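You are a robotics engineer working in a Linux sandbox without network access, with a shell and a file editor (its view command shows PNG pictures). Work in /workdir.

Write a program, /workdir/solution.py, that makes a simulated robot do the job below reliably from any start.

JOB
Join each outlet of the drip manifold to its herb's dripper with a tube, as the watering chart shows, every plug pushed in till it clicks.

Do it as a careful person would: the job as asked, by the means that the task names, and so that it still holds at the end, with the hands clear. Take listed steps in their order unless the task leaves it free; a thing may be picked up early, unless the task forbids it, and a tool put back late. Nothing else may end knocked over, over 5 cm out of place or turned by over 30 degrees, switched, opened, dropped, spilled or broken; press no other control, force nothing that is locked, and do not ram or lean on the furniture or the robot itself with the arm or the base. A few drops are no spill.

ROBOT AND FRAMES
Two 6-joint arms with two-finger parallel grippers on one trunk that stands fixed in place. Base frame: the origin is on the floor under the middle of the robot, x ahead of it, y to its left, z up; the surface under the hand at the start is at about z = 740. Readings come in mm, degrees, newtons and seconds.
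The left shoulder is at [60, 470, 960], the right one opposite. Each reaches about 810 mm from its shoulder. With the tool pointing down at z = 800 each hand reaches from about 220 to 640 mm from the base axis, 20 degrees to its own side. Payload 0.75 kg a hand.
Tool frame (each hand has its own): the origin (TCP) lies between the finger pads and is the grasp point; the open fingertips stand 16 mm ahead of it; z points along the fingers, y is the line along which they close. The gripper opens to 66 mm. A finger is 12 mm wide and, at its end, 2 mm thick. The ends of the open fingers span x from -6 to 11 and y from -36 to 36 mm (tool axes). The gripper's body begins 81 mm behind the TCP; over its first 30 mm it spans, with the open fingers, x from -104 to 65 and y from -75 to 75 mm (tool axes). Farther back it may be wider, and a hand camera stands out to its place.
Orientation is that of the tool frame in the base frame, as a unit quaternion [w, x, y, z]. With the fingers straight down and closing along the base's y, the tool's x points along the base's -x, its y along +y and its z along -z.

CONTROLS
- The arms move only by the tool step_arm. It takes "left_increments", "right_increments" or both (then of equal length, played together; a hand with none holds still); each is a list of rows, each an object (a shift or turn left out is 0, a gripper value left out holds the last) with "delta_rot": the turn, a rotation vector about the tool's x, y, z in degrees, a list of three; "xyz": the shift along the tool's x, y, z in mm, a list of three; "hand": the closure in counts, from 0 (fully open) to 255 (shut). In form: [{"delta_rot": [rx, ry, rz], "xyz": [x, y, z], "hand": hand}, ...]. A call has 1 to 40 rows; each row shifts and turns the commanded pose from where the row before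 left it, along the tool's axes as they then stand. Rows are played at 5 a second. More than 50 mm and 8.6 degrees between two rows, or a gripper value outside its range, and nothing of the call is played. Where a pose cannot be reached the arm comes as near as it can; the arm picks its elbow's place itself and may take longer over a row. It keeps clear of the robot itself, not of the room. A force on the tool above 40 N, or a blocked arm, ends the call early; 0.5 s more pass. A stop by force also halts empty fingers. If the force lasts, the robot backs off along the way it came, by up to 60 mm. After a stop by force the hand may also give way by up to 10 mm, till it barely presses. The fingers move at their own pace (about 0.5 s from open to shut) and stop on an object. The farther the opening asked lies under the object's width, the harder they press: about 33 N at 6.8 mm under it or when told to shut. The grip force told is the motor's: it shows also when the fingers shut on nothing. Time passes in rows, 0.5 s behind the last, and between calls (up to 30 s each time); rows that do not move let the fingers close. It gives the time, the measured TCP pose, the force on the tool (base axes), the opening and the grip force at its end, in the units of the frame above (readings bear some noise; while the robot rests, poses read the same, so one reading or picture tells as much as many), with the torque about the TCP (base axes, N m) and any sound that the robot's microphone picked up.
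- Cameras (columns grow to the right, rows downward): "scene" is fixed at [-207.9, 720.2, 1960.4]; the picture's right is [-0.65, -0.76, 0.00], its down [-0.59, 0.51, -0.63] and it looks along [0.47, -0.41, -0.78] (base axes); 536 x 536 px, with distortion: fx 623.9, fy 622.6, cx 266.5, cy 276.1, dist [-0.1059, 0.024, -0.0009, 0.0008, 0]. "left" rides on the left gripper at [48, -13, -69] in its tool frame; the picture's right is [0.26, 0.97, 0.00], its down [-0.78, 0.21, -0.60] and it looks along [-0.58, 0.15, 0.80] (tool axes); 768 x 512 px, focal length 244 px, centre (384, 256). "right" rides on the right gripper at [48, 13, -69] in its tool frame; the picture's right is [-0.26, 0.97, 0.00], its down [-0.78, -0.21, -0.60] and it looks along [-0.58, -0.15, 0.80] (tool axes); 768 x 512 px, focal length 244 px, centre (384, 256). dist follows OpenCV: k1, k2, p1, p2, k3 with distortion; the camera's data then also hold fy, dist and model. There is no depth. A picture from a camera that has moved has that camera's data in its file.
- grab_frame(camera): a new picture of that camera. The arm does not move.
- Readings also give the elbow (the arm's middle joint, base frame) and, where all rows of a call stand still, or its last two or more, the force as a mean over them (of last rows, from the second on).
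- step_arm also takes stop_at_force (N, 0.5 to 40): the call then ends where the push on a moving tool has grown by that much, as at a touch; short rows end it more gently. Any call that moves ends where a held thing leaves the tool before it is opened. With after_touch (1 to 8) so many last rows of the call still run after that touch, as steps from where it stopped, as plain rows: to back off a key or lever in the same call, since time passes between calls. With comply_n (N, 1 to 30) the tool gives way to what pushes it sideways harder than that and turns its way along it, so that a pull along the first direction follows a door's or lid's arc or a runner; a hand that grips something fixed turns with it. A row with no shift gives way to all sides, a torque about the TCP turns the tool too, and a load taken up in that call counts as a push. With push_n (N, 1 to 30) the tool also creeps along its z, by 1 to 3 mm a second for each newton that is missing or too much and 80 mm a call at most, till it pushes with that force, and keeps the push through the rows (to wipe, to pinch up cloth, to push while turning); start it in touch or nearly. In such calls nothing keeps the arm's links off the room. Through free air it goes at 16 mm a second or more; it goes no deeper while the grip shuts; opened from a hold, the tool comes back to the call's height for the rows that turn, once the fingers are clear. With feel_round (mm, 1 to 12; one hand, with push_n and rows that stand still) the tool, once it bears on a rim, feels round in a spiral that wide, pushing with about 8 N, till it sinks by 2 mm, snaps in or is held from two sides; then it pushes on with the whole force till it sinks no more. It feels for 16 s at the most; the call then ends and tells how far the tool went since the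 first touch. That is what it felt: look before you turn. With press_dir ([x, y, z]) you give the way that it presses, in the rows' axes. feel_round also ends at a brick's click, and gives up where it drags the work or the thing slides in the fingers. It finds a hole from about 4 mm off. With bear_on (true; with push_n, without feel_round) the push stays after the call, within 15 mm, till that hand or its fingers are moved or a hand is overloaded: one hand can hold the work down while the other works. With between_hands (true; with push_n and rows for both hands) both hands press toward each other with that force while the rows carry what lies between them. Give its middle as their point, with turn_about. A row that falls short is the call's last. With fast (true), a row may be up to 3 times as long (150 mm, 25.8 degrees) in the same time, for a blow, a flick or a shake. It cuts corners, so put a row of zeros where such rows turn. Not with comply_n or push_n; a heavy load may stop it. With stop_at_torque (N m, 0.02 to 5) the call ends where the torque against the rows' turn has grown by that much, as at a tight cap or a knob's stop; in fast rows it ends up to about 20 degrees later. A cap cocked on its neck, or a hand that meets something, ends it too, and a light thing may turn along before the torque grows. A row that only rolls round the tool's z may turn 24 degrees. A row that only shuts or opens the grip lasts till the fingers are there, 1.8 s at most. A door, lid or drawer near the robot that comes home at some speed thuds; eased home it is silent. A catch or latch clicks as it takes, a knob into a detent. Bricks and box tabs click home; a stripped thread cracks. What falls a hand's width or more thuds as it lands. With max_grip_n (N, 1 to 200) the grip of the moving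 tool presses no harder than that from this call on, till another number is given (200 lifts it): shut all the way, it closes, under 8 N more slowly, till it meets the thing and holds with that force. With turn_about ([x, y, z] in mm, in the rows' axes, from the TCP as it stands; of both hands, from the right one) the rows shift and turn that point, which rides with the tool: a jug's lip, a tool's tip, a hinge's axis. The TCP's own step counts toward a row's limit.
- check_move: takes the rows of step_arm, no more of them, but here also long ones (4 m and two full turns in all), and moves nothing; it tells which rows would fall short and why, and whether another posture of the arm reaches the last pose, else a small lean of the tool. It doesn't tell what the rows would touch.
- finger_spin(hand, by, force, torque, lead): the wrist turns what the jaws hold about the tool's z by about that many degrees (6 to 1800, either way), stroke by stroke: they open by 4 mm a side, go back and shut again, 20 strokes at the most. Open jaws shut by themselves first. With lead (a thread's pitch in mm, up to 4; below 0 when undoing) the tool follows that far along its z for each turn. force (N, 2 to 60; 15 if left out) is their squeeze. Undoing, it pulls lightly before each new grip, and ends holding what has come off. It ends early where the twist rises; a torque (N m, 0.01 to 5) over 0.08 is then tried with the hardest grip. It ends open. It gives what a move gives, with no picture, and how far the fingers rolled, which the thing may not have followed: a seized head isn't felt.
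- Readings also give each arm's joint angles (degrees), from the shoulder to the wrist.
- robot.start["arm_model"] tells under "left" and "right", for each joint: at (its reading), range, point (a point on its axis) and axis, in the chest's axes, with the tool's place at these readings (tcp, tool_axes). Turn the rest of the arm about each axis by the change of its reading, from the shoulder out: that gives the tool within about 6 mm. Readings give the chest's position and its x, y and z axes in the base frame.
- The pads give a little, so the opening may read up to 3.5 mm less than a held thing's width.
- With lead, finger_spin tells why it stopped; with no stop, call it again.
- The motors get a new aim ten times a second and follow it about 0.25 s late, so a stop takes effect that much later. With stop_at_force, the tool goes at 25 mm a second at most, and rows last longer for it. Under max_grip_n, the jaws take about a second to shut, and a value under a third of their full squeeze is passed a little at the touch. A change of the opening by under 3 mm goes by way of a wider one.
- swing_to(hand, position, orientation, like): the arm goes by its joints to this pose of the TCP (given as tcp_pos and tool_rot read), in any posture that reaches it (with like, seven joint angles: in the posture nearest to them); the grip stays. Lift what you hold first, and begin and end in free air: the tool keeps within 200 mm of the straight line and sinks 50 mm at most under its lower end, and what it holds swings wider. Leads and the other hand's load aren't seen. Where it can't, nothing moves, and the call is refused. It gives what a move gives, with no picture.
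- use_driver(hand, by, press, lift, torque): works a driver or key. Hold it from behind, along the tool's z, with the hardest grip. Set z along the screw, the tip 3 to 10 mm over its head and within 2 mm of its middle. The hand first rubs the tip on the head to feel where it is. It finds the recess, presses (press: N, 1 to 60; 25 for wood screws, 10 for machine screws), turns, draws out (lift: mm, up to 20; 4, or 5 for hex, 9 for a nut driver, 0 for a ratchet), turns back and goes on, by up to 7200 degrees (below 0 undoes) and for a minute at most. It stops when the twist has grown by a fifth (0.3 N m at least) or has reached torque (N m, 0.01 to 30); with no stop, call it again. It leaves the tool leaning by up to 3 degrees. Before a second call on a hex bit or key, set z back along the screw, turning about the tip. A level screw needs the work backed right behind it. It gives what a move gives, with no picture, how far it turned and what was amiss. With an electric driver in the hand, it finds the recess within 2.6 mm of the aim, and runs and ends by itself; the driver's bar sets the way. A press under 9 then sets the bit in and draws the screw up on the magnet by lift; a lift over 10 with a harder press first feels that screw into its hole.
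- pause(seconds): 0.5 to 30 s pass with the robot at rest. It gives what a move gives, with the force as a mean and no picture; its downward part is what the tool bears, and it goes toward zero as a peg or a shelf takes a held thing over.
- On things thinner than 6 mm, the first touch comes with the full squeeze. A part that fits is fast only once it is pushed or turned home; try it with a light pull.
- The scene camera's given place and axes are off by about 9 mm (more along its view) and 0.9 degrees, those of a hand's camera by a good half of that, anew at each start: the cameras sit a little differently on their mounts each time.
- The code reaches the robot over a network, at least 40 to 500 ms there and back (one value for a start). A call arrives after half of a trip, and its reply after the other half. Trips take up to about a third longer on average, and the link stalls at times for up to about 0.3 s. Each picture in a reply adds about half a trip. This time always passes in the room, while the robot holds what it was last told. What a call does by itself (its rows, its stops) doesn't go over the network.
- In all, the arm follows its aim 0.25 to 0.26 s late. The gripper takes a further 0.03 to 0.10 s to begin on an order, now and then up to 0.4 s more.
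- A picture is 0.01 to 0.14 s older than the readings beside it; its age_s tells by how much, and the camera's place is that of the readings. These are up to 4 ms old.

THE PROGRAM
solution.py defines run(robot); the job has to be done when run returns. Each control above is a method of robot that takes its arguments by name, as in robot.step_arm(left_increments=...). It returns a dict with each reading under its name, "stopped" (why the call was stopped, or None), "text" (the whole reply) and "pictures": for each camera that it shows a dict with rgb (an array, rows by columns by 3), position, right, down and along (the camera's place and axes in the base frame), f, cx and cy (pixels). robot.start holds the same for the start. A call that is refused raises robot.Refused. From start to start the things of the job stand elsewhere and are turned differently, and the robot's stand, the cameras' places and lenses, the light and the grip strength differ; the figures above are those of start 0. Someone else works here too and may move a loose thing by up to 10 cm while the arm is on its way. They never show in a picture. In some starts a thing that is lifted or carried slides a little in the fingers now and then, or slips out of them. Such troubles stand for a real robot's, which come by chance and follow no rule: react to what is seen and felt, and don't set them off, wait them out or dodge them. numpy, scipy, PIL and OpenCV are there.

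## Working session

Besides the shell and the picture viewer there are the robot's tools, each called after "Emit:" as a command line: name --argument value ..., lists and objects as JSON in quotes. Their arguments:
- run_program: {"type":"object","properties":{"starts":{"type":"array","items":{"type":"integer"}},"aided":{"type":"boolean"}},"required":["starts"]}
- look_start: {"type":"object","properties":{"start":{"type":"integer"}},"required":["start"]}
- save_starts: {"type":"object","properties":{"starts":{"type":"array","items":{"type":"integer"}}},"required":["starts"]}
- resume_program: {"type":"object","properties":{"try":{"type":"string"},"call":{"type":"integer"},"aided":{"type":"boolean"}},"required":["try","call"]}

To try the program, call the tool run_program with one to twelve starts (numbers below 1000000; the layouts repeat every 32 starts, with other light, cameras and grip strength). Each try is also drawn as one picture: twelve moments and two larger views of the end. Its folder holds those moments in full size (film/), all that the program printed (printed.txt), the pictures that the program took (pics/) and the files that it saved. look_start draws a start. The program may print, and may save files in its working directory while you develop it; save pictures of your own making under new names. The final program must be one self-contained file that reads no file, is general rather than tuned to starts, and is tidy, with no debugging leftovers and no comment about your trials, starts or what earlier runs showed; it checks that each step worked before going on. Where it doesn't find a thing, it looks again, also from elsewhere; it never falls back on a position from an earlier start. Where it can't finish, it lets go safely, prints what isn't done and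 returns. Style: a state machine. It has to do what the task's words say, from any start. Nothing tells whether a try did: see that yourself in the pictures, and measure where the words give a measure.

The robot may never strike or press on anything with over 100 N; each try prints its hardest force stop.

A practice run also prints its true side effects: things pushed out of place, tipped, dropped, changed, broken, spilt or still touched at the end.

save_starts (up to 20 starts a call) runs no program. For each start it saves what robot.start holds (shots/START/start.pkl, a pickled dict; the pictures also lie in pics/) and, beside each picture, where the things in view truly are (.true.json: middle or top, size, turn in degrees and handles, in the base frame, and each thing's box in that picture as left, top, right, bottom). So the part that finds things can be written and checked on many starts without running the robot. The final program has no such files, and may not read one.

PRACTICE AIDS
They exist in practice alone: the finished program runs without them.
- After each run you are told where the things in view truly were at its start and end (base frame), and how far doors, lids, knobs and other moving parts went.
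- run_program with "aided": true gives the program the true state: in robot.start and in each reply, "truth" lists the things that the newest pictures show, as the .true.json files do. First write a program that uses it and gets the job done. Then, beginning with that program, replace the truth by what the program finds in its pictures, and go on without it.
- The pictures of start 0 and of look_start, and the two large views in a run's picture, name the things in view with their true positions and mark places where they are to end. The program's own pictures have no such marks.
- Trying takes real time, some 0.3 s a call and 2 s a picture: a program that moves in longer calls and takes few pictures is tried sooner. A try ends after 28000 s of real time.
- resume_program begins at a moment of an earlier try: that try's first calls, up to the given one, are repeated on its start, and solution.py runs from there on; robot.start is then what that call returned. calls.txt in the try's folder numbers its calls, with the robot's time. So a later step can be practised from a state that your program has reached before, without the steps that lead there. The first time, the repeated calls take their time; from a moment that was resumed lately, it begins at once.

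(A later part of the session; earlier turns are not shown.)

```bash
cd /workdir/dev/src; cat m_job.py | head -420
```

```text
# ------------------------------------------------------------------------------------- poses

GRIP_ABOVE_MIDDLE, GRIP_PITCHES = 4.5, (50, 55, 60)
EASY_SLANT, MOST_LEAN = 25, 50
STEM_TIP = PLUG_LENGTH / 2 + STEM_LENGTH

# A view is the place of the hand, and the azimuth and pitch of its fingers.
TABLE_VIEWS = {"left": [((380, 420, 1000), -15, 2), ((490, 420, 1000), -15, 10)],
               "right": [((380, -250, 1000), 15, 2), ((490, -250, 1000), 15, 10)]}
MIDDLE_VIEWS = {"left": [((335, 130, 1020), -20, -2), ((430, 190, 1030), -35, 10)],
                "right": [((335, -20, 1020), 20, -2), ((430, -50, 1030), 35, 10)]}
ROW_VIEWS = {"left": [((470, 250, 930), -65, 35), ((410, 120, 980), -15, 16), ((440, 110, 960), -15, 40)],
             "right": [((470, -120, 930), 65, 35), ((390, 20, 950), 35, 28), ((430, 50, 960), 25, 50)]}
LABEL_VIEWS = {"left": ((370, 130, 890), -15, 55), "right": ((370, 10, 890), 15, 55)}
CHART_VIEW = ((380, 0, 960), 8, 72)
VIEW_SHIFTS = ((0, 0, 0), (-30, 35, 20), (25, -35, 25), (-45, -20, 45))


def view_pose(view, shift=(0, 0, 0)):
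    place, azimuth, pitch = view
    return np.add(place, shift, dtype=float), pointing(azimuth, pitch)


def shifted(pose, shift):
    return pose[0] + shift, pose[1]


def first_reachable(arm, poses, least_bend=LEAST_WRIST_BEND):
    for pose in poses:
        if arm.reaches(*pose, least_bend):
            return pose
    raise Setback(f"the {arm.side} arm has no pose for the next step")


def ideal_grips():
    """Plugs in the tool frame, as the hand would like to hold them."""
    axes = [about_y(pitch) @ UP for pitch in GRIP_PITCHES]
    return [Plug(GRIP_POINT + GRIP_ABOVE_MIDDLE * axis, axis) for axis in axes]


def upright(grip, middle, azimuth, pitch=None):
    """The tool pose that has the held plug at this place: upright, unless a pitch is given."""
    axes = pointing(azimuth, grip.pitch if pitch is None else pitch)
    return middle - axes @ grip.middle, axes


def approaches(arm, grips, row, number, most_slant=90):
    """Those grips and azimuths with which the arm gets a plug into the socket, the best first."""
    seat = row.sockets()[number] + SEAT_HEIGHT * UP
    options = sorted((rank + 2 * index, index, slant) for index in range(len(grips))
                     for rank, slant in enumerate(row.slants) if slant <= most_slant)
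    for _, index, slant in options:
        grip, azimuth = grips[index], row.azimuth + 90 - arm.sign * slant
        if row.pitches[0] < grip.pitch < row.pitches[1] and all(
                arm.reaches(*upright(grip, seat + shift, azimuth), bend)
                for shift, bend in ((0, LEAST_WRIST_BEND), (12 * heading(azimuth), 0),
                                    (70 * UP - 40 * heading(azimuth), 0))):
            yield grip, azimuth


def take_pose(arm, grip, plug, azimuth, gap):
    """The pose for gripping a hanging plug as it leans, or this far short of that."""
    lean = turn_of(aligning(-UP, plug.axis))
    lean *= min(1, MOST_LEAN / max(norm(lean), 1))

    def pose(tilt, side, short):
        axes = tilt @ pointing(side, grip.pitch)
        return plug.middle - short * tilt @ heading(side) - axes @ grip.middle, axes

    for share, side in product((1, 0.75, 0.5, 0), azimuth + arm.sign * np.array([0, 15, -15, 30])):
        if all(arm.reaches(*pose(turn(share * lean), side, short), 0) for short in (0, 25, gap)):
            return pose(turn(share * lean), side, gap)
    raise Setback(f"the {arm.side} arm does not reach the hanging plug")


def high_pose(arm):
    """A pose from which the far plug of the held tube hangs free, in reach of the other hand."""
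    height, pitch = (1170, 15) if arm.by_plug else (1195, 45)
    return first_reachable(arm, ((np.array([305.0, arm.sign * aside, height]), pointing(-35 * arm.sign, pitch))
                                 for aside in range(0, 200, 15)))


def escort_pose(arm, middle):
    """A pose that keeps the held end high, and the tube slack, while its other plug is here."""
    azimuth = azimuth_of(middle - arm.shoulder)
    spans = (((120, 170), (160, 150), (200, 120), (240, 100)) if arm.by_plug else
             ((80, 240), (120, 230), (160, 215), (195, 195), (230, 170), (260, 130)))
    return first_reachable(arm, ((middle + rise * UP - back * heading(azimuth), pointing(azimuth, pitch))
                                 for back, rise in spans
                                 for pitch in ((25, 35, 45, 55) if arm.by_plug else (45, 55, 65, 75))))


def park(arm):
    """Takes the empty hand back, up and out to its own side."""
    home = np.array([340.0, 50 + 300 * arm.sign, 1030]), pointing(-15 * arm.sign, 15)
    if norm(arm.position - home[0]) > 30:
        back = shifted(arm.pose, -70 * arm.axes[:, 2])
        raised = shifted(back, max(950 - back[0][2], 0) * UP)
        arm.move(*(pose for pose in (back, raised) if pose[0][2] < 1100 and arm.reaches(*pose, 0)), home)


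# --------------------------------------------------------------------------------------- job

MOST_SETBACKS, MOST_REPEATS, MOST_CHECKS = 14, 3, 4


class State(Enum):
    SURVEY = auto()
    CHOOSE = auto()
    FETCH = auto()
    PRESENT = auto()
    SWAP = auto()
    TAKE = auto()
    CARRY = auto()
    INSERT = auto()
    RECOVER = auto()
    REGRIP = auto()
    LET_GO = auto()
    CHECK = auto()
    DONE = auto()


class Job:
    """The state machine. Each state's method does its step, checks it and gives the next state."""

    def __init__(self, robot):
        self.robot = robot
        self.left, self.right = Arm(robot, "left"), Arm(robot, "right")
        self.left.partner, self.right.partner = self.right, self.left
        self.outlets, self.drippers = outlet_row(), dripper_row()
        self.links, self.chart_stand = {}, None
        self.outlet, self.holder, self.inserter = None, self.left, self.right
        self.hanging = None
        self.setbacks = self.repeats = self.checks = 0
        self.abandoned = set()
        self.steps = {state: getattr(self, state.name.lower()) for state in State if state is not State.DONE}

    def run(self, state=State.SURVEY):
        while state is not State.DONE:
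            state = self.advance(state)
        self.report()

    def advance(self, state):
        try:
            return self.steps[state]()
        except (Setback, self.robot.Refused) as setback:
            print(f"{state.name}: {setback}")
            self.setbacks += 1
            self.repeats += 1
            if self.setbacks > MOST_SETBACKS + 3:
                return State.DONE
            stuck = self.setbacks >= MOST_SETBACKS or self.repeats > MOST_REPEATS
            return State.LET_GO if stuck else State.RECOVER

    def report(self):
        if not self.links:
            print("Not done: the chart and the sockets were not made out, so no tube is plugged in.")
        for outlet, dripper in sorted(self.links.items()):
            if outlet not in self.outlets.taken or dripper not in self.drippers.taken:
                print(f"Not done: outlet {outlet + 1} is not joined to its dripper.")

    # ---- where the work on the present tube stands

    @property
    def ends(self):
        """The row and number of the tube's two sockets, in the order in which they are plugged."""
        return (self.drippers, self.links[self.outlet]), (self.outlets, self.outlet)

    @property
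    def plugged(self):
        return [(row, number) for row, number in self.ends if number in row.taken]

    @property
    def loaded(self):
        return [arm for arm in (self.inserter, self.holder) if arm.holds]

    def socket_for(self, arm):
        return self.ends[1 if self.plugged or arm is self.holder else 0]

    def grips_well(self, arm):
        """Whether the plug sits so in the hand that it can be pushed all the way into its socket."""
        above_middle = (arm.load.middle - GRIP_POINT) @ arm.load.axis
        return above_middle > -2 and any(approaches(arm, [arm.load], *self.socket_for(arm)))

    def azimuth_for(self, arm):
        if not self.grips_well(arm):
            raise Setback(f"the plug does not get to its socket as it sits in the {arm.side} hand")
        return next(approaches(arm, [arm.load], *self.socket_for(arm)))[1]

    def next_step(self):
        """The step that follows from what is plugged in and what the hands hold."""
        if not self.links:
            return State.SURVEY
        if self.outlet is None or len(self.plugged) == 2:
            return State.CHOOSE
        if not self.loaded:
            return State.FETCH
        if len(self.loaded) == 1:
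            return State.CARRY if self.plugged and self.loaded[0].by_plug else State.PRESENT
        does_both = any(approaches(self.inserter, ideal_grips(), self.outlets, self.outlet, EASY_SLANT))
        return State.CARRY if self.inserter.by_plug and (self.holder.by_plug or does_both) else State.SWAP

    def require_hold(self, *arms):
        for arm in arms:
            if not arm.holds:
                raise Setback(f"the {'plug' if arm.by_plug else 'tube'} has slipped from the {arm.side} hand")

    # ---- the states

    def survey(self):
        """Calibrates the hands on the sockets, and reads the chart and the labels."""
        shift = VIEW_SHIFTS[self.setbacks % len(VIEW_SHIFTS)]
        arms = self.right, self.left
        pictures = {arm: [] for arm in arms}
        for arm in arms:
            arm.offsets, arm.tool_shift = np.zeros(6), np.zeros(3)
        play({arm: [{"hand": 0}] for arm in arms})
        for index in range(2):
            travel({arm: view_pose(TABLE_VIEWS[arm.side][index], shift) for arm in arms})
            for arm in arms:
                pictures[arm].append(arm.look())
        for arm in arms:
            calibrate_colours(arm, pictures[arm])
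            calibrate_mount(arm, pictures[arm] + [Picture(arm, self.robot.start["pictures"][arm.side])])
        labels = []
        for arm in arms:
            for view in ROW_VIEWS[arm.side] + [LABEL_VIEWS[arm.side]]:
                arm.move(view_pose(view, shift))
                pictures[arm].append(arm.look())
            labels.append(pictures[arm].pop())
            if arm is self.right:
                arm.move(view_pose(CHART_VIEW, shift))
                chart = arm.look()
            park(arm)
        calibrate_joints(arms, [self.outlets, self.drippers], sum(pictures.values(), []))
        for picture in labels + [chart]:
            picture.place()
        self.chart_stand = find_chart(chart)
        self.links = match_labels(chart_words(chart, self.chart_stand), labels, self.drippers)
        return State.CHOOSE

    def choose(self):
        """Picks the next link. Each hand works outward from the middle, so no tube is in its way."""
        outlet_of = {dripper: outlet for outlet, dripper in self.links.items()}
        for dripper in (3, 4, 5, 2, 1, 0):
            self.outlet = outlet_of[dripper]
            if len(self.plugged) < 2 and self.outlet not in self.abandoned:
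                self.inserter = self.right if dripper >= 3 else self.left
                self.holder = self.inserter.partner
                self.setbacks = self.repeats = 0
                return self.next_step()
        self.outlet = None
        return State.CHECK

    def picks_in(self, picture, around=None, reach=np.inf):
        """A way to grip the tube of each loose plug in the picture."""
        rows = self.outlets, self.drippers
        obstacles = Obstacles(rows, self.chart_stand)
        seated = [picture.project(row.sockets()[n] + SEAT_HEIGHT * UP) for row in rows for n in row.taken]
        picks = [plan_pick(picture.arm, picture, plug, obstacles)
                 for plug in plugs_on_table(picture, around, reach)
                 if obstacles.clearance(plug.middle[None]) > 3
                 and all(norm(picture.project(plug.middle) - pixel) > 12 for pixel in seated)]
        return [pick for pick in picks if pick]

    def search(self):
        """The hand that has found a loose tube, and its way to grip it."""
        places = [(self.holder, TABLE_VIEWS), (self.holder, MIDDLE_VIEWS),
                  (self.inserter, MIDDLE_VIEWS), (self.inserter, TABLE_VIEWS)]
        if self.plugged:
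            places = [(self.right, MIDDLE_VIEWS), (self.left, MIDDLE_VIEWS)]
        elif self.setbacks:
            places.insert(0, places.pop(1))
        for arm, views in places:
            park(arm.partner)
            arm.open_to(FULL_OPENING)
            picks = []
            for view in views[arm.side]:
                arm.move(view_pose(view, VIEW_SHIFTS[self.repeats % len(VIEW_SHIFTS)]))
                picks += self.picks_in(arm.look())
                if any(pick.cost < 0.8 for pick in picks):
                    break
            if picks:
                picks.sort(key=lambda pick: pick.cost + pick.point[0] / 400)
                return arm, picks[self.repeats // 2 % len(picks)]
        raise Setback("no tube is found that can be gripped")

    def fetch(self):
        """A hand grips a tube a little behind one of its plugs and lifts it."""
        arm, pick = self.search()
        for gap, reach in ((90, 60), (25, 12)):
            arm.move(pick.pose(gap))
            picks = self.picks_in(arm.look(), pick.plug.middle, reach)
            if not picks and gap == 90:
                raise Setback("the tube is not where it was")
            pick = min(picks, default=pick, key=lambda new: new.cost + norm(new.point - pick.point) / 20)
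        arm.open_to(pick.opening)
        arm.settle(*pick.pose(12), tolerance=1.5)
        for _ in range(3):
            arm.move(pick.pose(-12), step=3, stop_at_force=6)
            if (arm.position + FINGER_TIP * arm.axes[:, 2])[2] < TABLE_Z + 3:
                break
        arm.open_to(0)
        arm.load, arm.by_plug = pick.plug.seen_from(*arm.pose), False
        if not arm.holds:
            raise Setback("the fingers have not shut on one tube")
        risen = first_reachable(arm, (shifted(pick.pose(0), [-back, 0, 200]) for back in (20, 60, 120)), 0)
        high = first_reachable(arm, ((np.array([330, risen[0][1], height]), pointing(-25 * arm.sign, 30))
                                     for height in (1170, 1130, 1090)), 0)
        arm.move(pick.pose(40), risen, high, step=30)
        self.require_hold(arm)
        self.repeats = 0
        return State.PRESENT

    def present(self):
        """The hand that holds the tube lets the next plug hang where the other hand can take it."""
        giver = self.loaded[0]
        if self.plugged:
            outlet, dripper = self.outlets.sockets()[self.outlet], self.drippers.sockets()[self.links[self.outlet]]
            pitch = 75 - np.degrees(np.arctan2(12.5 - giver.load.middle[2], giver.load.middle[0]))
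            axes = pointing(-65 * giver.sign, pitch)
            place = np.array([outlet[0] - 65, 0.65 * dripper[1] + 0.35 * outlet[1], 915])
            pose = first_reachable(giver, ((place + [0, giver.sign * aside, 0] - axes @ giver.load.middle, axes)
                                           for aside in range(0, 200, 15)), 0)
            self.hanging = Plug(pose[0] + axes @ giver.load.middle, -UP)
            above = first_reachable(giver, (shifted(pose, [0, giver.sign * aside, 90])
                                            for aside in range(0, 100, 15)), 0)
            giver.move(above, pose, step=25)
        else:
            pose = high_pose(giver)
            self.hanging = Plug(pose[0] + 60 * heading(-35 * giver.sign) - 220 * UP, -UP)
            giver.move(pose, step=30)
        self.require_hold(giver)
        return State.TAKE

    def swap(self):
        """The hand with the plug goes up and the other lets the tube go, so that its plug hangs."""
        upper, lower = sorted(self.loaded, key=lambda arm: arm.by_plug, reverse=True)
        travel(*({arm: (np.array([x, y * arm.sign, z]), pointing(-45 * arm.sign, 40))
                  for arm, (x, y, z) in zip((upper, lower), places)}
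                 for places in (((330, 70, 1050), (305, 120, 1130)), ((305, 40, 1170), (330, 110, 1030)))), step=25)
        self.require_hold(upper)
        lower.open_to(50)
        park(lower)
        return State.PRESENT

    def take(self):
        """The free hand grips the hanging plug, which it has seen from two sides."""
        giver = self.loaded[0]
        arm, plug = giver.partner, self.hanging
        grip, _ = next(approaches(arm, ideal_grips(), *self.socket_for(arm)), (ideal_grips()[0], None))
        azimuth = -75 * arm.sign

        def side_pose(gap):
            return first_reachable(arm, (upright(grip, plug.middle - gap * heading(side), side)
                                         for side in azimuth - arm.sign * np.array([25, 18, -25])), 0)

        arm.open_to(FULL_OPENING)
        for shift in ((0, 0, 35), (-45, 0, 65), (20, 0, 85), (-30, 0, 0)):
            arm.move(shifted(side_pose(130), shift))
            self.require_hold(giver)
            found = [seen for seen in plugs_in_air(arm.look(), plug, 60 if self.plugged else 130)
                     if seen.middle[2] > 865]
            if found:
                plug = found[0]
                break
        else:
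            raise Setback("no hanging plug is found")
        arm.move(side_pose(55), step=25)
        views = [sight_still_plug(arm, Plug(plug.middle, unit(2 * plug.axis - UP)), 50)]
        for gap in (25, 0, 0, 0, 0):
            arm.move(take_pose(arm, grip, merged(views), azimuth, gap), step=15)
            views = [views[0], sight_plug(arm, merged(views), 30)]
            plug = merged(views)
            if gap:
                arm.open_to(44)
            elif norm((plug.seen_from(*arm.pose).middle - grip.middle) * [1, 0.5, 1]) < 3:
                break
        else:
            raise Setback("the plug does not come between the fingers")
        expected = plug.seen_from(*arm.pose)
        arm.open_to(0)
        expected = Plug(expected.middle * [1, 0, 1], unit(expected.axis * [1, 0, 1]))
        arm.load, arm.by_plug = plug_in_hand(arm.look(), expected), True
        if not arm.holds:
            raise Setback("the fingers have not shut on the plug")
        if self.plugged:
            giver.open_to(36)
            park(giver)
        self.repeats = 0
        return self.next_step()

    def way_to(self, arm, row, number, azimuth, start):
        """Places on the way from start to near a socket, round the tubes that are plugged in."""
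        top = row.sockets()[number]
        near = top + (75 * UP - 45 * heading(azimuth) if row is self.drippers else 90 * UP - 30 * heading(azimuth))
        if norm((start - top)[:2]) < 70 and start[2] < near[2] + 30:
            return [near]
        if row is self.outlets:
            return [np.array([top[0] - 75, near[1], max(near[2] + 15, start[2] - 40)]), near]
        taken = [each.sockets()[n][1] for each in (self.outlets, self.drippers) for n in each.taken]
        aside = arm.sign * max(arm.sign * y + 60 for y in taken + [top[1] - 20 * arm.sign])
        return [np.array([self.outlets.middle[0] - 70, aside, 950]), np.array([near[0], aside, 925]), near]

    def carry(self):
        """The plug is brought near its socket; a hand that holds the other end comes along."""
        arms = self.loaded
        arm = arms[0]
        row, number = self.socket_for(arm)
        azimuth = self.azimuth_for(arm)
        if len(arms) == 1:
            park(arm.partner)
        legs = []
        if len(arms) == 2 and arms[1].position[2] < arm.position[2]:
            legs.append({arms[1]: shifted(arms[1].pose, [0, 70 * arms[1].sign, 30])})
        pitch = 38 - 9 * self.repeats if row is self.outlets else None
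        for place in self.way_to(arm, row, number, azimuth, arm.load.carried_by(*arm.pose).middle):
            if row is self.outlets:
                place = place - 15 * self.repeats * heading(azimuth)
            legs.append({arm: upright(arm.load, place, azimuth, pitch),
```

```bash
cd /workdir/dev/src; sed -n 420,540p m_job.py; cat z_dev.py; cat ../mk.sh
```

```text
            legs.append({arm: upright(arm.load, place, azimuth, pitch),
                         **{escort: escort_pose(escort, place) for escort in arms[1:]}})
        travel(*legs, step=25)
        self.require_hold(*arms)
        return State.INSERT

    def insert(self):
        """The hand pushes its plug into the socket till it clicks, and lets go."""
        arm = self.loaded[0]
        row, number = self.socket_for(arm)
        pictures = [arm.look()]
        arm.load = plug_in_hand(pictures[0], arm.load)
        if row is self.outlets:
            before = row.sockets()[number]
            follow_manifold(pictures[0], row)
            if norm(row.sockets()[number] - before) > 20:
                return State.CARRY
        azimuth = self.azimuth_for(arm)
        top = socket_top(pictures, row, row.sockets()[number], 10)

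        def over(height, back=0):
            return upright(arm.load, top + (STEM_TIP + height) * UP - back * heading(azimuth), azimuth)

        arm.move(over(20, 12), step=15)
        pictures.append(arm.look())
        self.require_hold(arm)
        arm.load = plug_in_hand(pictures[-1], arm.load)
        top = socket_top(pictures, row, top, 8)
        for tolerance in (1.5, 2, 3):
            arm.move(over(14), over(5), step=6)
            arm.poise(-UP)
            if norm((arm.load.carried_by(*arm.pose).along(STEM_TIP) - top)[:2]) < tolerance:
                break
            arm.move(over(20, 12), step=15)
        else:
            raise Setback(f"the plug does not come to rest over the {row.name}")
        reply = play({arm: [{}] * 5}, push_n=15, feel_round=6, press_dir=(arm.axes.T @ -UP).tolist())
        arm.aim = arm.joints.copy()
        if "snap" not in str(reply.get("heard")):
            arm.move(shifted(arm.pose, 40 * UP), step=10)
            arm.load.quality = 0
            raise Setback("the plug has not clicked")
        row.taken.add(number)
        self.repeats = 0
        arm.open_to(row.finger_room)
        arm.move(shifted(arm.pose, 12 * UP - 40 * heading(azimuth)), step=10)
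        arm.move(shifted(arm.pose, 40 * UP - 60 * heading(azimuth)))
        return self.next_step()

    def recover(self):
        """Hands that have lost their hold get out of the way, and the work goes on from there."""
        self.inserter.rest(1)
        for arm in (self.inserter, self.holder):
            if not arm.holds:
                arm.open_to(max(arm.opening, 27))
                park(arm)
        state = self.next_step()
        if state is State.CARRY and not self.grips_well(self.loaded[0]):
            return State.LET_GO if self.plugged else State.REGRIP
        return state

    def regrip(self):
        """A plug that has turned or slid too far in the fingers is let hang, to be taken anew."""
        arm, escort = self.loaded
        azimuth, front = -60 * arm.sign, np.array([340, 35 * arm.sign, 1000])
        way = self.way_to(arm, *self.socket_for(arm), azimuth, front)
        way = way[-2::-1] if arm.position[0] > way[0][0] + 30 else []
        travel(*({arm: upright(arm.load, place, azimuth, 50), escort: escort_pose(escort, place)} for place in way),
               {arm: upright(arm.load, front, azimuth, 50), escort: high_pose(escort)}, step=25)
        arm.open_to(44)
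        park(arm)
        return State.PRESENT

    def let_go(self):
        """Lays down what the hands hold, to begin this tube anew or to leave it undone."""
        self.repeats = 0
        for arm in self.loaded:
            y = 50 + 300 * arm.sign
            if self.plugged or len(self.loaded) == 2:
                y = arm.position[1]
            else:
                arm.move((np.array([330, y, 1100]), pointing(-25 * arm.sign, 30)),
                         (np.array([520, y, 960]), pointing(-15 * arm.sign, 25)), step=30)
            if len(self.loaded) == 1:
                arm.move((np.array([335, y, 805]), pointing(-25 * arm.sign, 20)), step=20)
            arm.open_to(36)
            park(arm)
        if self.setbacks >= MOST_SETBACKS:
            if self.outlet is None:
                return State.DONE
            self.abandoned.add(self.outlet)
            self.outlet = None
        return State.RECOVER

    def check(self):
        """Looks whether every plug still sits in its socket; links that have come apart are redone."""
        self.checks += 1
        rows = self.outlets, self.drippers
        unseen = {(row, number) for row in rows for number in row.taken}
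        x, y = self.outlets.middle
        for arm in (self.left, self.right):
            park(arm.partner)
            arm.open_to(FULL_OPENING)
            for view in (((x - 100, y + 60 * arm.sign, 900), -15 * arm.sign, 35),
                         ((x - 20, y + 230 * arm.sign, 1000), -50 * arm.sign, 25)):
                arm.move(view_pose(view))
                picture = arm.look()
                unseen = {(row, number) for row, number in unseen if not sits_in(picture, row.sockets()[number])}
        park(self.right)
        print("unseen", [(row.name, number) for row, number in unseen])
        return State.DONE


def run(robot):
    Job(robot).run()


# ---- development wrapper (not part of the final program)
import pickle, traceback, sys, time as _time
np.set_printoptions(precision=1, suppress=True, linewidth=200)
RESUME = None
STOP_CALL, STOP_SETBACKS = 700, 4
_OUT = open('out.txt', 'w'); _LOG = []; _N = [0, 0, 0.0]; _T0 = _time.time()
def say(*a): _OUT.write(' '.join(map(str, a)) + '\n'); _OUT.flush()
_print = print
def print(*a): _print(f'[{_N[0]} t={_N[2]:.0f}]', *a); say('!!', *a)
class _Proxy:
    def __init__(s, r): s.r, s.start, s.Refused, s.truth = r, r.start, r.Refused, None
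    def __getattr__(s, n):
        f = getattr(s.r, n)
        def g(**k):
            r = f(**k); _N[0] += 1
            if n == 'grab_frame':
                _N[1] += 1; s.truth = r.get('truth')
            else:
                _N[2] = r['time']; t = f'{_N[0]} t={r["time"]:.0f}'
                for side in ('left', 'right'):
                    if side + '_increments' in k:
                        t += f" {side[0]}{len(k[side + '_increments'])} {np.array(r[side + '_tcp_pos']).round().astype(int)} F={np.array(r[side + '_wrist_force']).round().astype(int)} w={r[side + '_gripper_width']}"
                extra = [l for l in r['text'].split('\n') if not l.startswith(('time', 'left_', 'right_', 'chest', 'left joints', 'right joints'))]
                say(t, *extra)
                if r.get('heard') and not ('push_n' in k and r['heard'] in ('snap', ['snap'])): _print(f"[{_N[0]}] heard", r.get('heard'))
            return r
        return g
def _plain(v):
    if isinstance(v, Plug): return ('Plug', v.__dict__)
    return v
def _rich(v):
    return Plug(**v[1]) if isinstance(v, tuple) and v and isinstance(v[0], str) else v
def _state(job):
    d = {k: v for k, v in job.__dict__.items() if k not in ('robot', 'steps', 'advance', 'left', 'right', 'holder', 'inserter', 'outlets', 'drippers')}
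    return dict(job={k: _plain(v) for k, v in d.items()}, arms={a.side: {k: _plain(v) for k, v in a.__dict__.items() if k not in ('robot', 'partner')} for a in (job.left, job.right)},
                rows=[(r.middle, r.azimuth, set(r.taken)) for r in (job.outlets, job.drippers)], holder=job.holder and job.holder.side)
def _restore(job, d):
    for k, v in d['job'].items(): setattr(job, k, _rich(v))
    for a in (job.left, job.right): a.__dict__.update({k: _rich(v) for k, v in d['arms'][a.side].items()})
    for r, v in zip((job.outlets, job.drippers), d['rows']): r.middle, r.azimuth, r.taken = v
    if d['holder']: job.holder, job.inserter = (job.left, job.right) if d['holder'] == 'left' else (job.right, job.left)
def _spy(name, fmt):
    f = globals()[name]
    def g(*a, **k):
        r = f(*a, **k); say('   ', name, fmt(r, *a, **k)); return r
    globals()[name] = g
_pl = lambda p: f'{p.middle} {np.round(p.axis * 100).astype(int)} q={p.quality:.2f}'
_spy('plugs_in_air', lambda r, *a: '; '.join(map(_pl, r)) + ' exp ' + _pl(a[1]))
_spy('merged', lambda r, *a: _pl(r))
_spy('plug_in_hand', lambda r, *a: ' exp '.join(f'{r.middle} pitch {np.degrees(np.arctan2(r.axis[0], r.axis[2])):.0f} q={r.quality:.2f}' for r in (r, a[1])))
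_TOP = []
_spy('socket_top', lambda r, *a: _TOP.insert(0, r) or f'{r} moved {r - a[2]}')
_spy('follow_manifold', lambda r, *a: f'{a[1].middle} {a[1].azimuth:.1f} {np.array(r)}')
_spy('plan_pick', lambda r, *a: _pl(a[2]) + (f' -> {r.point} tail {r.tail} open {r.opening} cost {r.cost:.1f} z {np.round(r.axes[:, 2] * 100)}' if r else ' none'))
_spy('calibrate_joints', lambda r, *a: f'n={len(r)} med={np.median(r):.2f} ' + ' '.join(str(x.offsets) for x in a[0]) + ' ' + ' '.join(f'{x.middle} {x.azimuth:.0f}' for x in a[1]))
_spy('match_labels', lambda r, *a: r)
def run(robot):
    rb = _Proxy(robot); job = Job(rb); state = State.SURVEY; states = {}
    look, settle = Arm.look, Arm.settle
    def look2(s):
        p = look(s); say(f'{_N[0]} PIC {_N[1] - 1} {s.side}', *[(*map(int, t['centre']), t['tilt']) for t in rb.truth or [] if t['name'] == 'tube plug' and t['centre'][2] > 845])
        _LOG.append(dict(call=_N[0], side=s.side, joints=p.joints, opening=p.opening, focal=p.focal, centre=p.centre, truth=rb.truth)); return p
    def settle2(s, position, axes, *a, **k):
        settle(s, position, axes, *a, **k); say('    settled', s.position - position)
    Arm.look, Arm.settle = look2, settle2
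    real_play = play
    def play2(rows, **k):
        a = next(iter(rows))
        if 'push_n' not in k: return real_play(rows, **k)
        tip = lambda: a.load.carried_by(*a.pose).along(STEM_TIP) - _TOP[0]
        t0 = tip(); r = real_play(rows, **k); t1 = tip(); h = about_z(azimuth_of(a.axes[:, 2]))
        say('    PUSH', a.side[0], 'd' if _TOP[0][2] > 805 else 'o', 'snap' if 'snap' in str(r.get('heard')) else '----', 'before', t0 @ h, 'after', t1 @ h, a.load.middle, round(a.load.pitch), 'az', round(azimuth_of(a.axes[:, 2]))); return r
    globals()['play'] = play2
    if RESUME:
        name, d = pickle.load(open(f'/workdir/runs/{RESUME[0]}/log.pkl', 'rb'))[1][RESUME[1]]
        _restore(job, d); state = State[name]; _N[0] = RESUME[1]
    advance = job.advance
    def advance2(state):
        if _N[0] > STOP_CALL or job.setbacks > STOP_SETBACKS: return State.DONE
        states[_N[0]] = (state.name, pickle.loads(pickle.dumps(_state(job))))
        say(f'== {state.name} call {_N[0]} outlet {job.outlet} real {_time.time() - _T0:.0f}'); return advance(state)
    job.advance = advance2
    try:
        job.run(state)
    except Exception:
        say(traceback.format_exc()); _print(traceback.format_exc()[-600:])
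    states[10 ** 6] = ('DONE', _state(job))
    _print('taken', sorted(job.outlets.taken), sorted(job.drippers.taken), f'calls {_N[0]} pics {_N[1]} t {_N[2]:.0f} real {_time.time() - _T0:.0f}')
    pickle.dump((_LOG, states), open('log.pkl', 'wb'))
#!/bin/bash
# mk.sh [final | RUN CALL]
cd /workdir
if [ "$1" = final ]; then cat dev/src/[a-y]_*.py > solution.py
else cat dev/src/[a-z]_*.py > solution.py; [ -n "$1" ] && sed -i "s/^RESUME = None/RESUME = ('$1', $2)/" solution.py; fi
python -m py_compile solution.py && wc -l solution.py
```

```bash
cd /workdir/dev/src; cat c_picture.py d_sockets.py h_rows.py
```

```text
# ---------------------------------------------------------------------------------- pictures

TABLE_SHADE = (1.0, 0.95, 0.895)


def camera_axes(camera):
    left, _, right = np.linalg.svd(np.array([camera["right"], camera["down"], camera["along"]]).T)
    return left @ right


def sample(image, pixels):
    """Bilinear samples of the image at an array of (column, row) pairs."""
    flat = np.asarray(pixels, np.float32).reshape(-1, 2)
    padded = np.zeros((-(-len(flat) // 512) * 512, 2), np.float32)
    padded[:len(flat)] = flat
    values = cv2.remap(image, padded.reshape(-1, 512, 2), None, cv2.INTER_LINEAR,
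                       borderMode=cv2.BORDER_REPLICATE)
    return values.reshape(len(padded), -1)[:len(flat)].reshape(pixels.shape[:-1] + image.shape[2:])


def ramp(value, low, high):
    return np.clip((value - low) / (high - low), 0, 1)


def finger_outline(half_opening, side):
    """Tool-frame corners of a finger's end, each followed by a point up its edge."""
    return np.array([[7.7, 0, FINGER_TIP], [13.0, 11.3, -10], [-2.6, 0, FINGER_TIP],
                     [-10.7, 1.9, -10]]) * [1, side, 1] + [0, side * half_opening, 0]


class Picture:
    """A hand camera's picture, with the joint readings at which it was taken."""

    def __init__(self, arm, camera):
        self.arm, self.joints, self.opening = arm, arm.joints.copy(), arm.opening
        self.rgb = np.asarray(camera["rgb"], np.float32) * arm.colour_gains
        self.focal, self.centre = float(camera["f"]), np.array([camera["cx"], camera["cy"]], float)
        self.size = np.array(self.rgb.shape[1::-1])
        self.place()

    def place(self):
        """Works out the camera's pose from the arm's present calibration."""
        self.tool_position, self.tool_axes = self.arm.true_pose(self.joints)
        self.position = self.tool_position + self.tool_axes @ self.arm.mount[0]
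        self.axes = self.tool_axes @ self.arm.mount[1]

    def pixels(self, in_camera):
        return in_camera[..., :2] / np.maximum(in_camera[..., 2:], 1) * self.focal + self.centre

    def project(self, points):
        return self.pixels((points - self.position) @ self.axes)

    def ray(self, pixels):
        flat = (np.asarray(pixels, float) - self.centre) / self.focal
        return unit(np.concatenate([flat, np.ones(flat.shape[:-1] + (1,))], -1) @ self.axes.T)

    def at_height(self, pixels, height):
        ray = self.ray(pixels)
        return self.position + ray * (height - self.position[2]) / np.minimum(ray[..., 2:], -1e-3)

    def finger_mask(self, sides=(1, -1)):
        """Where the hand's own fingers are in the picture."""
        mask = np.zeros(self.rgb.shape[:2], np.uint8)
        for side in sides:
            tip, outer, far_tip, inner = finger_outline(self.opening / 2, side)
            corners = np.array([tip, far_tip, tip + 2.3 * (outer - tip),
                                far_tip + 3.2 * (inner - far_tip),
                                tip + [12, side * 45, -60], tip + [0, side * 45, -85]])
            hull = cv2.convexHull(self.project(self.tool_position + corners @ self.tool_axes.T)
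                                  .astype(np.float32))
            cv2.fillConvexPoly(mask, np.round(hull).astype(np.int32), 1)
        return mask

    def shows(self, pixels, sides=(1, -1), margin=2):
        inside = ((pixels > margin) & (pixels < self.size - 1 - margin)).all(-1)
        fingers = cv2.dilate(self.finger_mask(sides), np.ones((2 * margin + 1,) * 2, np.uint8))
        return inside & (sample(fingers.astype(np.float32), pixels) < 0.5)

    def flatten(self, origin, across, down, columns, rows):
        """The picture of a plane, sampled from origin in steps across and down; and its mask."""
        grid = (origin + np.arange(columns)[None, :, None] * np.asarray(across, float)
                + np.arange(rows)[:, None, None] * np.asarray(down, float))
        pixels = self.project(grid)
        return sample(self.rgb, pixels), self.shows(pixels)


def calibrate_colours(arm, pictures):
    """Takes out the camera's colour cast, going by pictures that mostly show the table."""
    colours = np.vstack([picture.rgb[::4, ::4].reshape(-1, 3) for picture in pictures])
    lit = colours[((colours / arm.colour_gains).max(1) < 250)
                  & (colours.min(1) > 0.6 * np.percentile(colours.min(1), 75))]
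    gains = (TABLE_SHADE / np.median(lit / lit[:, :1], 0)).astype(np.float32)
    arm.colour_gains = arm.colour_gains * gains
    for picture in pictures:
        picture.rgb *= gains


def calibrate_mount(arm, pictures):
    """Finds the camera's place on the hand from the outline of the open finger ends."""
    brightest = np.max([picture.rgb.max(2) for picture in pictures], 0)
    project = pictures[0].pixels
    told_position, told_axes = arm.told_mount
    points, normals = [], []
    for side in (1, -1):
        corners = finger_outline(pictures[0].opening / 2, side)
        flat = project((corners - told_position) @ told_axes)
        for a, b, steps in ((0, 2, np.linspace(0.2, 0.8, 6)), (0, 1, np.linspace(0.15, 1, 10)),
                            (2, 3, np.linspace(0.1, 1, 10))):
            normal = unit(flat[b] - flat[a])[::-1] * [1, -1]
            normal *= np.sign((flat[a] - flat.mean(0)) @ normal)
            points.append(corners[a] + steps[:, None] * (corners[b] - corners[a]))
            normals.append(np.tile(normal, (len(steps), 1)))
    points, normals = np.vstack(points), np.vstack(normals)

    def outline(error):
        return project((points - told_position - error[:3]) @ (turn(error[3:]) @ told_axes))

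    shifts = np.stack(np.meshgrid(*[np.arange(-16.5, 17, 1.5)] * 3), -1).reshape(-1, 3)
    guesses = project((points - told_position - shifts[:, None]) @ told_axes)
    soft = cv2.GaussianBlur(np.minimum(brightest, 150), (0, 0), 2)
    contrast = (sample(soft, guesses + 4 * normals) - sample(soft, guesses - 4 * normals)).mean(1)
    error = np.r_[shifts[contrast.argmax()], np.zeros(3)]
    for window in (6, 3):
        steps = np.arange(-window, window + 0.01, 0.25)
        scan = outline(error)[:, None] + steps[:, None] * normals[:, None]
        rise = sample(brightest, scan + normals[:, None]) - sample(brightest, scan - normals[:, None])
        edges, clear = scan[np.arange(len(scan)), rise.argmax(1)], rise.max(1) > 25
        fit = least_squares(lambda e: np.r_[2 * clear * ((outline(e) - edges) * normals).sum(1),
                                            e / [5, 5, 5, 0.35, 0.35, 0.35]], error, loss="soft_l1")
        error = fit.x
    if (clear & (np.abs(fit.fun[:len(clear)]) < 2)).mean() < 0.75:
        raise Setback(f"the {arm.side} finger ends do not stand out in the pictures")
    arm.mount = (told_position + error[:3], turn(error[3:]) @ told_axes)


# ----------------------------------------------------------------------------------- sockets

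SOCKET_RADIUS, HOLE_RADIUS = 9.0, 3.6
WORK_MIDDLE, WORK_REACH = (490.0, 70.0), (170.0, 340.0)


@dataclass(eq=False)
class Row:
    """Six sockets in a line, from left to right.

    bulk lists the boxes that make up what bears them: how far each goes ahead of the line and
    behind it, half its length, and its top. slants are the angles from square at which a hand
    may come, the best first; pitches bound its pitch, and finger_room is how far it may open
    there. taken holds the numbers of the plugged sockets.
    """
    name: str
    spacing: float
    height: float
    colour: object
    bulk: tuple
    slants: tuple
    pitches: tuple
    finger_room: float
    middle: np.ndarray = None
    azimuth: float = -90.0
    taken: set = field(default_factory=set)

    def sockets(self):
        steps = (np.arange(6) - 2.5) * self.spacing
        return np.r_[self.middle, self.height] + steps[:, None] * heading(self.azimuth)


def shades(rgb):
    """How far green lies under red, and blue under green, as shares of red."""
    red = rgb[..., 0] + 12
    return (rgb[..., 0] - rgb[..., 1]) / red, (rgb[..., 1] - rgb[..., 2]) / red


def brass(rgb):
    redder, yellower = shades(rgb)
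    return ramp(yellower, 0.15, 0.35) * ramp(redder, -0.04, 0.03) * ramp(redder, 0.4, 0.3)


def red(rgb):
    redder, yellower = shades(rgb)
    return ramp(redder, 0.2, 0.4) * ramp(yellower, 0.14, 0.07)


def outlet_row():
    return Row("outlet", 34.0, 789.0, brass, ((48, 28, 137, 775), (9, 9, 95, 820)),
               tuple(range(0, 61, 5)), (25, 78), 27.0)


def dripper_row():
    return Row("dripper", 72.0, 819.0, red, ((22, 80, 227, 803), (9, 9, 190, 850), (-20, 75, 210, 880)),
               (60, 65, 55, 70, 50, 45), (30, 63), 36.0)


def ring_score(image, shown, step):
    """For each place of a flattened picture, how well its edges follow circles around it."""
    image = cv2.GaussianBlur(image, (0, 0), 0.45 / step)
    across, down = (cv2.Sobel(image, cv2.CV_32F, *order, scale=1 / (8 * step))
                    for order in ((1, 0), (0, 1)))
    strength = (across ** 2 + down ** 2).sum(2) + 15 ** 2
    double_cos = (across ** 2 - down ** 2).sum(2) / strength * shown
    double_sin = 2 * (across * down).sum(2) / strength * shown
    reach = int((SOCKET_RADIUS + 2) / step)
    y, x = np.mgrid[-reach:reach + 1, -reach:reach + 1] * step
    bands = [np.exp(-0.5 * ((np.hypot(x, y) - radius) / 0.6) ** 2)
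             for radius in (HOLE_RADIUS, SOCKET_RADIUS)]
    kernel = sum(band / band.sum() for band in bands) / len(bands)
    twice = 2 * np.arctan2(y, x)
    return (cv2.filter2D(double_cos.astype(np.float32), -1, kernel * np.cos(twice))
            + cv2.filter2D(double_sin.astype(np.float32), -1, kernel * np.sin(twice)))


def find_sockets(picture, row, around, reach, step=1.0):
    """Tops of such sockets within reach (along x and y) of a place, the clearest first."""
    margin = SOCKET_RADIUS + 4
    columns, rows = (2 * int((r + margin) / step) + 1 for r in reach)
    origin = np.array([around[0] - columns // 2 * step, around[1] - rows // 2 * step, row.height])
    image, shown = picture.flatten(origin, [step, 0, 0], [0, step, 0], columns, rows)
    tinted = cv2.blur(row.colour(image) * shown.astype(np.float32), (int(26 / step) | 1,) * 2)
    score = ring_score(image, shown, step) * (tinted > 0.03)
    peaks = (score == cv2.dilate(score, np.ones((int(15 / step) | 1,) * 2))) & (score > 0.3)
    edge = int(margin / step)
    found = []
    for y, x in np.argwhere(peaks[edge:-edge, edge:-edge]) + edge:
        trim = [(line[0] - line[2]) / (2 * (line[0] - 2 * line[1] + line[2]) - 1e-9)
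                for line in (score[y, x - 1:x + 2], score[y - 1:y + 2, x])]
        found.append((float(score[y, x]), origin + step * np.array([x + trim[0], y + trim[1], 0])))
    return sorted(found, key=lambda hit: -hit[0])


def whole_row(picture, row):
    """The clearest six tops that stand evenly spaced from left to right, or None."""
    hits = [hit for hit in find_sockets(picture, row, WORK_MIDDLE, WORK_REACH) if hit[0] > 0.4]
    places = np.array([place for _, place in hits])
    best, best_score = None, 6 * 0.5
    for first in places:
        for last in places:
            span = last - first
            if abs(norm(span) / (5 * row.spacing) - 1) > 0.16 or span[1] > -0.6 * norm(span):
                continue
            gaps = np.linalg.norm(first + np.linspace(0, 1, 6)[:, None, None] * span - places, axis=2)
            score = sum(hits[i][0] for i in gaps.argmin(1))
            if gaps.min(1).max() < 0.28 * row.spacing and score > best_score:
                best, best_score = places[gaps.argmin(1)], score
    return best


def sightings(picture, row, tolerance, step=0.7):
    """The row's sockets that are seen near their places, as pairs of number and pixel."""
    seen = []
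    tops = row.sockets()
    for number in np.flatnonzero(picture.shows(picture.project(tops), margin=8)):
        if unit(picture.position - tops[number])[2] > 0.42:
            hits = find_sockets(picture, row, tops[number], (tolerance, tolerance), step)
            if hits and hits[0][0] > 0.45:
                seen.append((number, picture.project(hits[0][1])))
    return seen


def adjust(arms, rows, seen):
    """Fits the joints' offsets and the rows' poses to what was seen; gives the misses in px."""
    seen = [(picture, row, [n for n, _ in pairs], np.array([pixel for _, pixel in pairs]))
            for picture, row, pairs in seen if pairs]
    spread = np.tile([1.0, 0.3, 0.3, 2.5, 2.5, 2.5, 0.6, 0.6, 0.6], len(arms))

    def misses(values):
        for arm, own in zip(arms, values[:len(spread)].reshape(len(arms), -1)):
            arm.offsets, arm.tool_shift = own[:6].copy(), own[6:].copy()
        for row, own in zip(rows, values[len(spread):].reshape(-1, 3)):
            row.middle, row.azimuth = own[:2].copy(), own[2]
        for picture in {picture for picture, *_ in seen}:
            picture.place()
        return np.concatenate([(picture.project(row.sockets()[numbers]) - pixels).ravel()
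                               for picture, row, numbers, pixels in seen])

    start = np.concatenate([np.r_[arm.offsets, arm.tool_shift] for arm in arms]
                           + [np.r_[row.middle, row.azimuth] for row in rows])
    fit = least_squares(lambda v: np.r_[misses(v), v[:len(spread)] / spread], start, loss="soft_l1")
    return np.linalg.norm(misses(fit.x).reshape(-1, 2), axis=1)


def calibrate_joints(arms, rows, pictures):
    """Finds the rows, and the offsets of the joints with which all pictures agree on them."""
    seen = []
    for row in rows:
        for picture in pictures:
            six = whole_row(picture, row)
            if six is not None:
                row.middle, row.azimuth = six.mean(0)[:2], azimuth_of(six[-1] - six[0])
                seen.append((picture, row, list(enumerate(picture.project(six)))))
    if len({row.name for _, row, _ in seen}) < len(rows):
        raise Setback("the outlets and drippers are not all in sight")
    for tolerance in (30, 14, 8, 4, None):
        misses = adjust(arms, rows, seen)
        for picture in pictures:
            picture.place()
        if tolerance:
            distinct = [row for row in rows if row.spacing > 2 * tolerance]
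            seen = ([entry for entry in seen if entry[1] not in distinct]
                    + [(picture, row, sightings(picture, row, tolerance))
                       for picture in pictures for row in distinct])
    for arm in arms:
        if sum(len(pairs) for picture, _, pairs in seen if picture.arm is arm) < 14:
            raise Setback(f"the {arm.side} camera has seen too few sockets")
    if np.percentile(misses, 80) > 1.5:
        raise Setback("the pictures of the sockets disagree")
    return misses


# --------------------------------------------------------------------- keeping track of a row

SEAT_HEIGHT = PLUG_LENGTH / 2
BLOCK_HALF_LENGTH, BLOCK_TOP = 107.0, 775.0


def green(rgb):
    return ramp((rgb[..., 1] - rgb[..., 0]) / (rgb[..., 1] + 12), 0.08, 0.2)


def follow_manifold(picture, row):
    """Moves the outlets to where the picture shows them, free or plugged, and their green block."""
    free = np.array([top[:2] for score, top in find_sockets(picture, row, row.middle, (150, 215))
                     if score > 0.35]).reshape(-1, 2)
    plugged = np.array([picture.at_height(pixels.mean(0), row.height + SEAT_HEIGHT)[:2]
                        for pixels in orange_spots(picture, 60)]).reshape(-1, 2)
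    marks = [plugged if number in row.taken else free for number in range(6)]
    slack = np.array([10.0 if number in row.taken else 5.0 for number in range(6)])
    steps = (np.arange(6) - 2.5) * row.spacing
    greenness = (2 * green(cv2.GaussianBlur(picture.rgb, (0, 0), 1)) - 1) * (1 - picture.finger_mask())
    block_ends = np.array([[end * (BLOCK_HALF_LENGTH + beyond), -ahead, BLOCK_TOP] for end in (-1, 1)
                           for beyond in (-28, -21, -14, -7, 7, 14, 21, 28) for ahead in (0, 12, 22, 32)])
    on_block = np.sign(BLOCK_HALF_LENGTH - np.abs(block_ends[:, 0]))

    def agreement(middle, azimuth):
        tops = middle + steps[:, None] * heading(azimuth)[:2]
        gaps = np.array([np.linalg.norm(own - top, axis=1).min(initial=99) for own, top in zip(marks, tops)])
        pixels = picture.project(np.r_[middle, 0] + block_ends @ about_z(azimuth).T)
        inside = ((pixels > 0) & (pixels < picture.size - 1)).all(1)
        return (ramp(gaps / slack, 2, 0.6).sum() + 5 * (sample(greenness, pixels) * on_block * inside).mean()
                - 0.6 * ramp(norm(middle - row.middle), 8, 24) - abs(azimuth - row.azimuth) / 60)

    poses = [(row.middle, row.azimuth)]
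    for first, second in combinations(range(6), 2):
        for a, b in product(marks[first], marks[second]):
            azimuth = azimuth_of(b - a)
            if abs(norm(b - a) - (steps[second] - steps[first])) < 8 and abs(azimuth + 90) < 50:
                middle = (a + b - (steps[first] + steps[second]) * heading(azimuth)[:2]) / 2
                poses.append((middle, azimuth))
    scores = np.array([agreement(*pose) for pose in poses])
    best = 0 if scores[0] > scores.max() - 0.4 else scores.argmax()
    rival = max((score for score, (middle, _) in zip(scores, poses) if norm(middle - poses[best][0]) > 20),
                default=0)
    if scores[best] < max(3.5, rival + 1):
        raise Setback("the outlets are not clearly in sight")
    row.middle, row.azimuth = poses[best]
    return scores[best], rival


def socket_top(pictures, row, expected, tolerance):
    """The top of the free socket near the expected place, from the pictures that show it."""
    seen = []
    for picture in pictures:
        hits = find_sockets(picture, row, expected, (tolerance, tolerance), 0.5)
        if hits and hits[0][0] > 0.32:
            seen.append((picture, picture.project(hits[0][1])))
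    if not seen or seen[-1][0] is not pictures[-1]:
        raise Setback(f"the {row.name} is not where it was")
    return least_squares(lambda top: np.r_[np.concatenate([picture.project(top) - pixel
                                                           for picture, pixel in seen]),
                                           1.2 * (top[2] - row.height)], expected, loss="soft_l1").x


def sits_in(picture, top):
    """Whether the picture shows a plug pushed fully into the socket that has this top."""
    seated = Plug(top + SEAT_HEIGHT * UP, -UP)
    plug = fit_plug(seated, [picture], lambda plug: np.r_[0.4 * (plug.middle - seated.middle)[:2],
                                                          60 * plug.axis[:2]], (5, 3, 2))
    return plug.quality > 0.5 and norm(plug.middle - seated.middle) < 5
```

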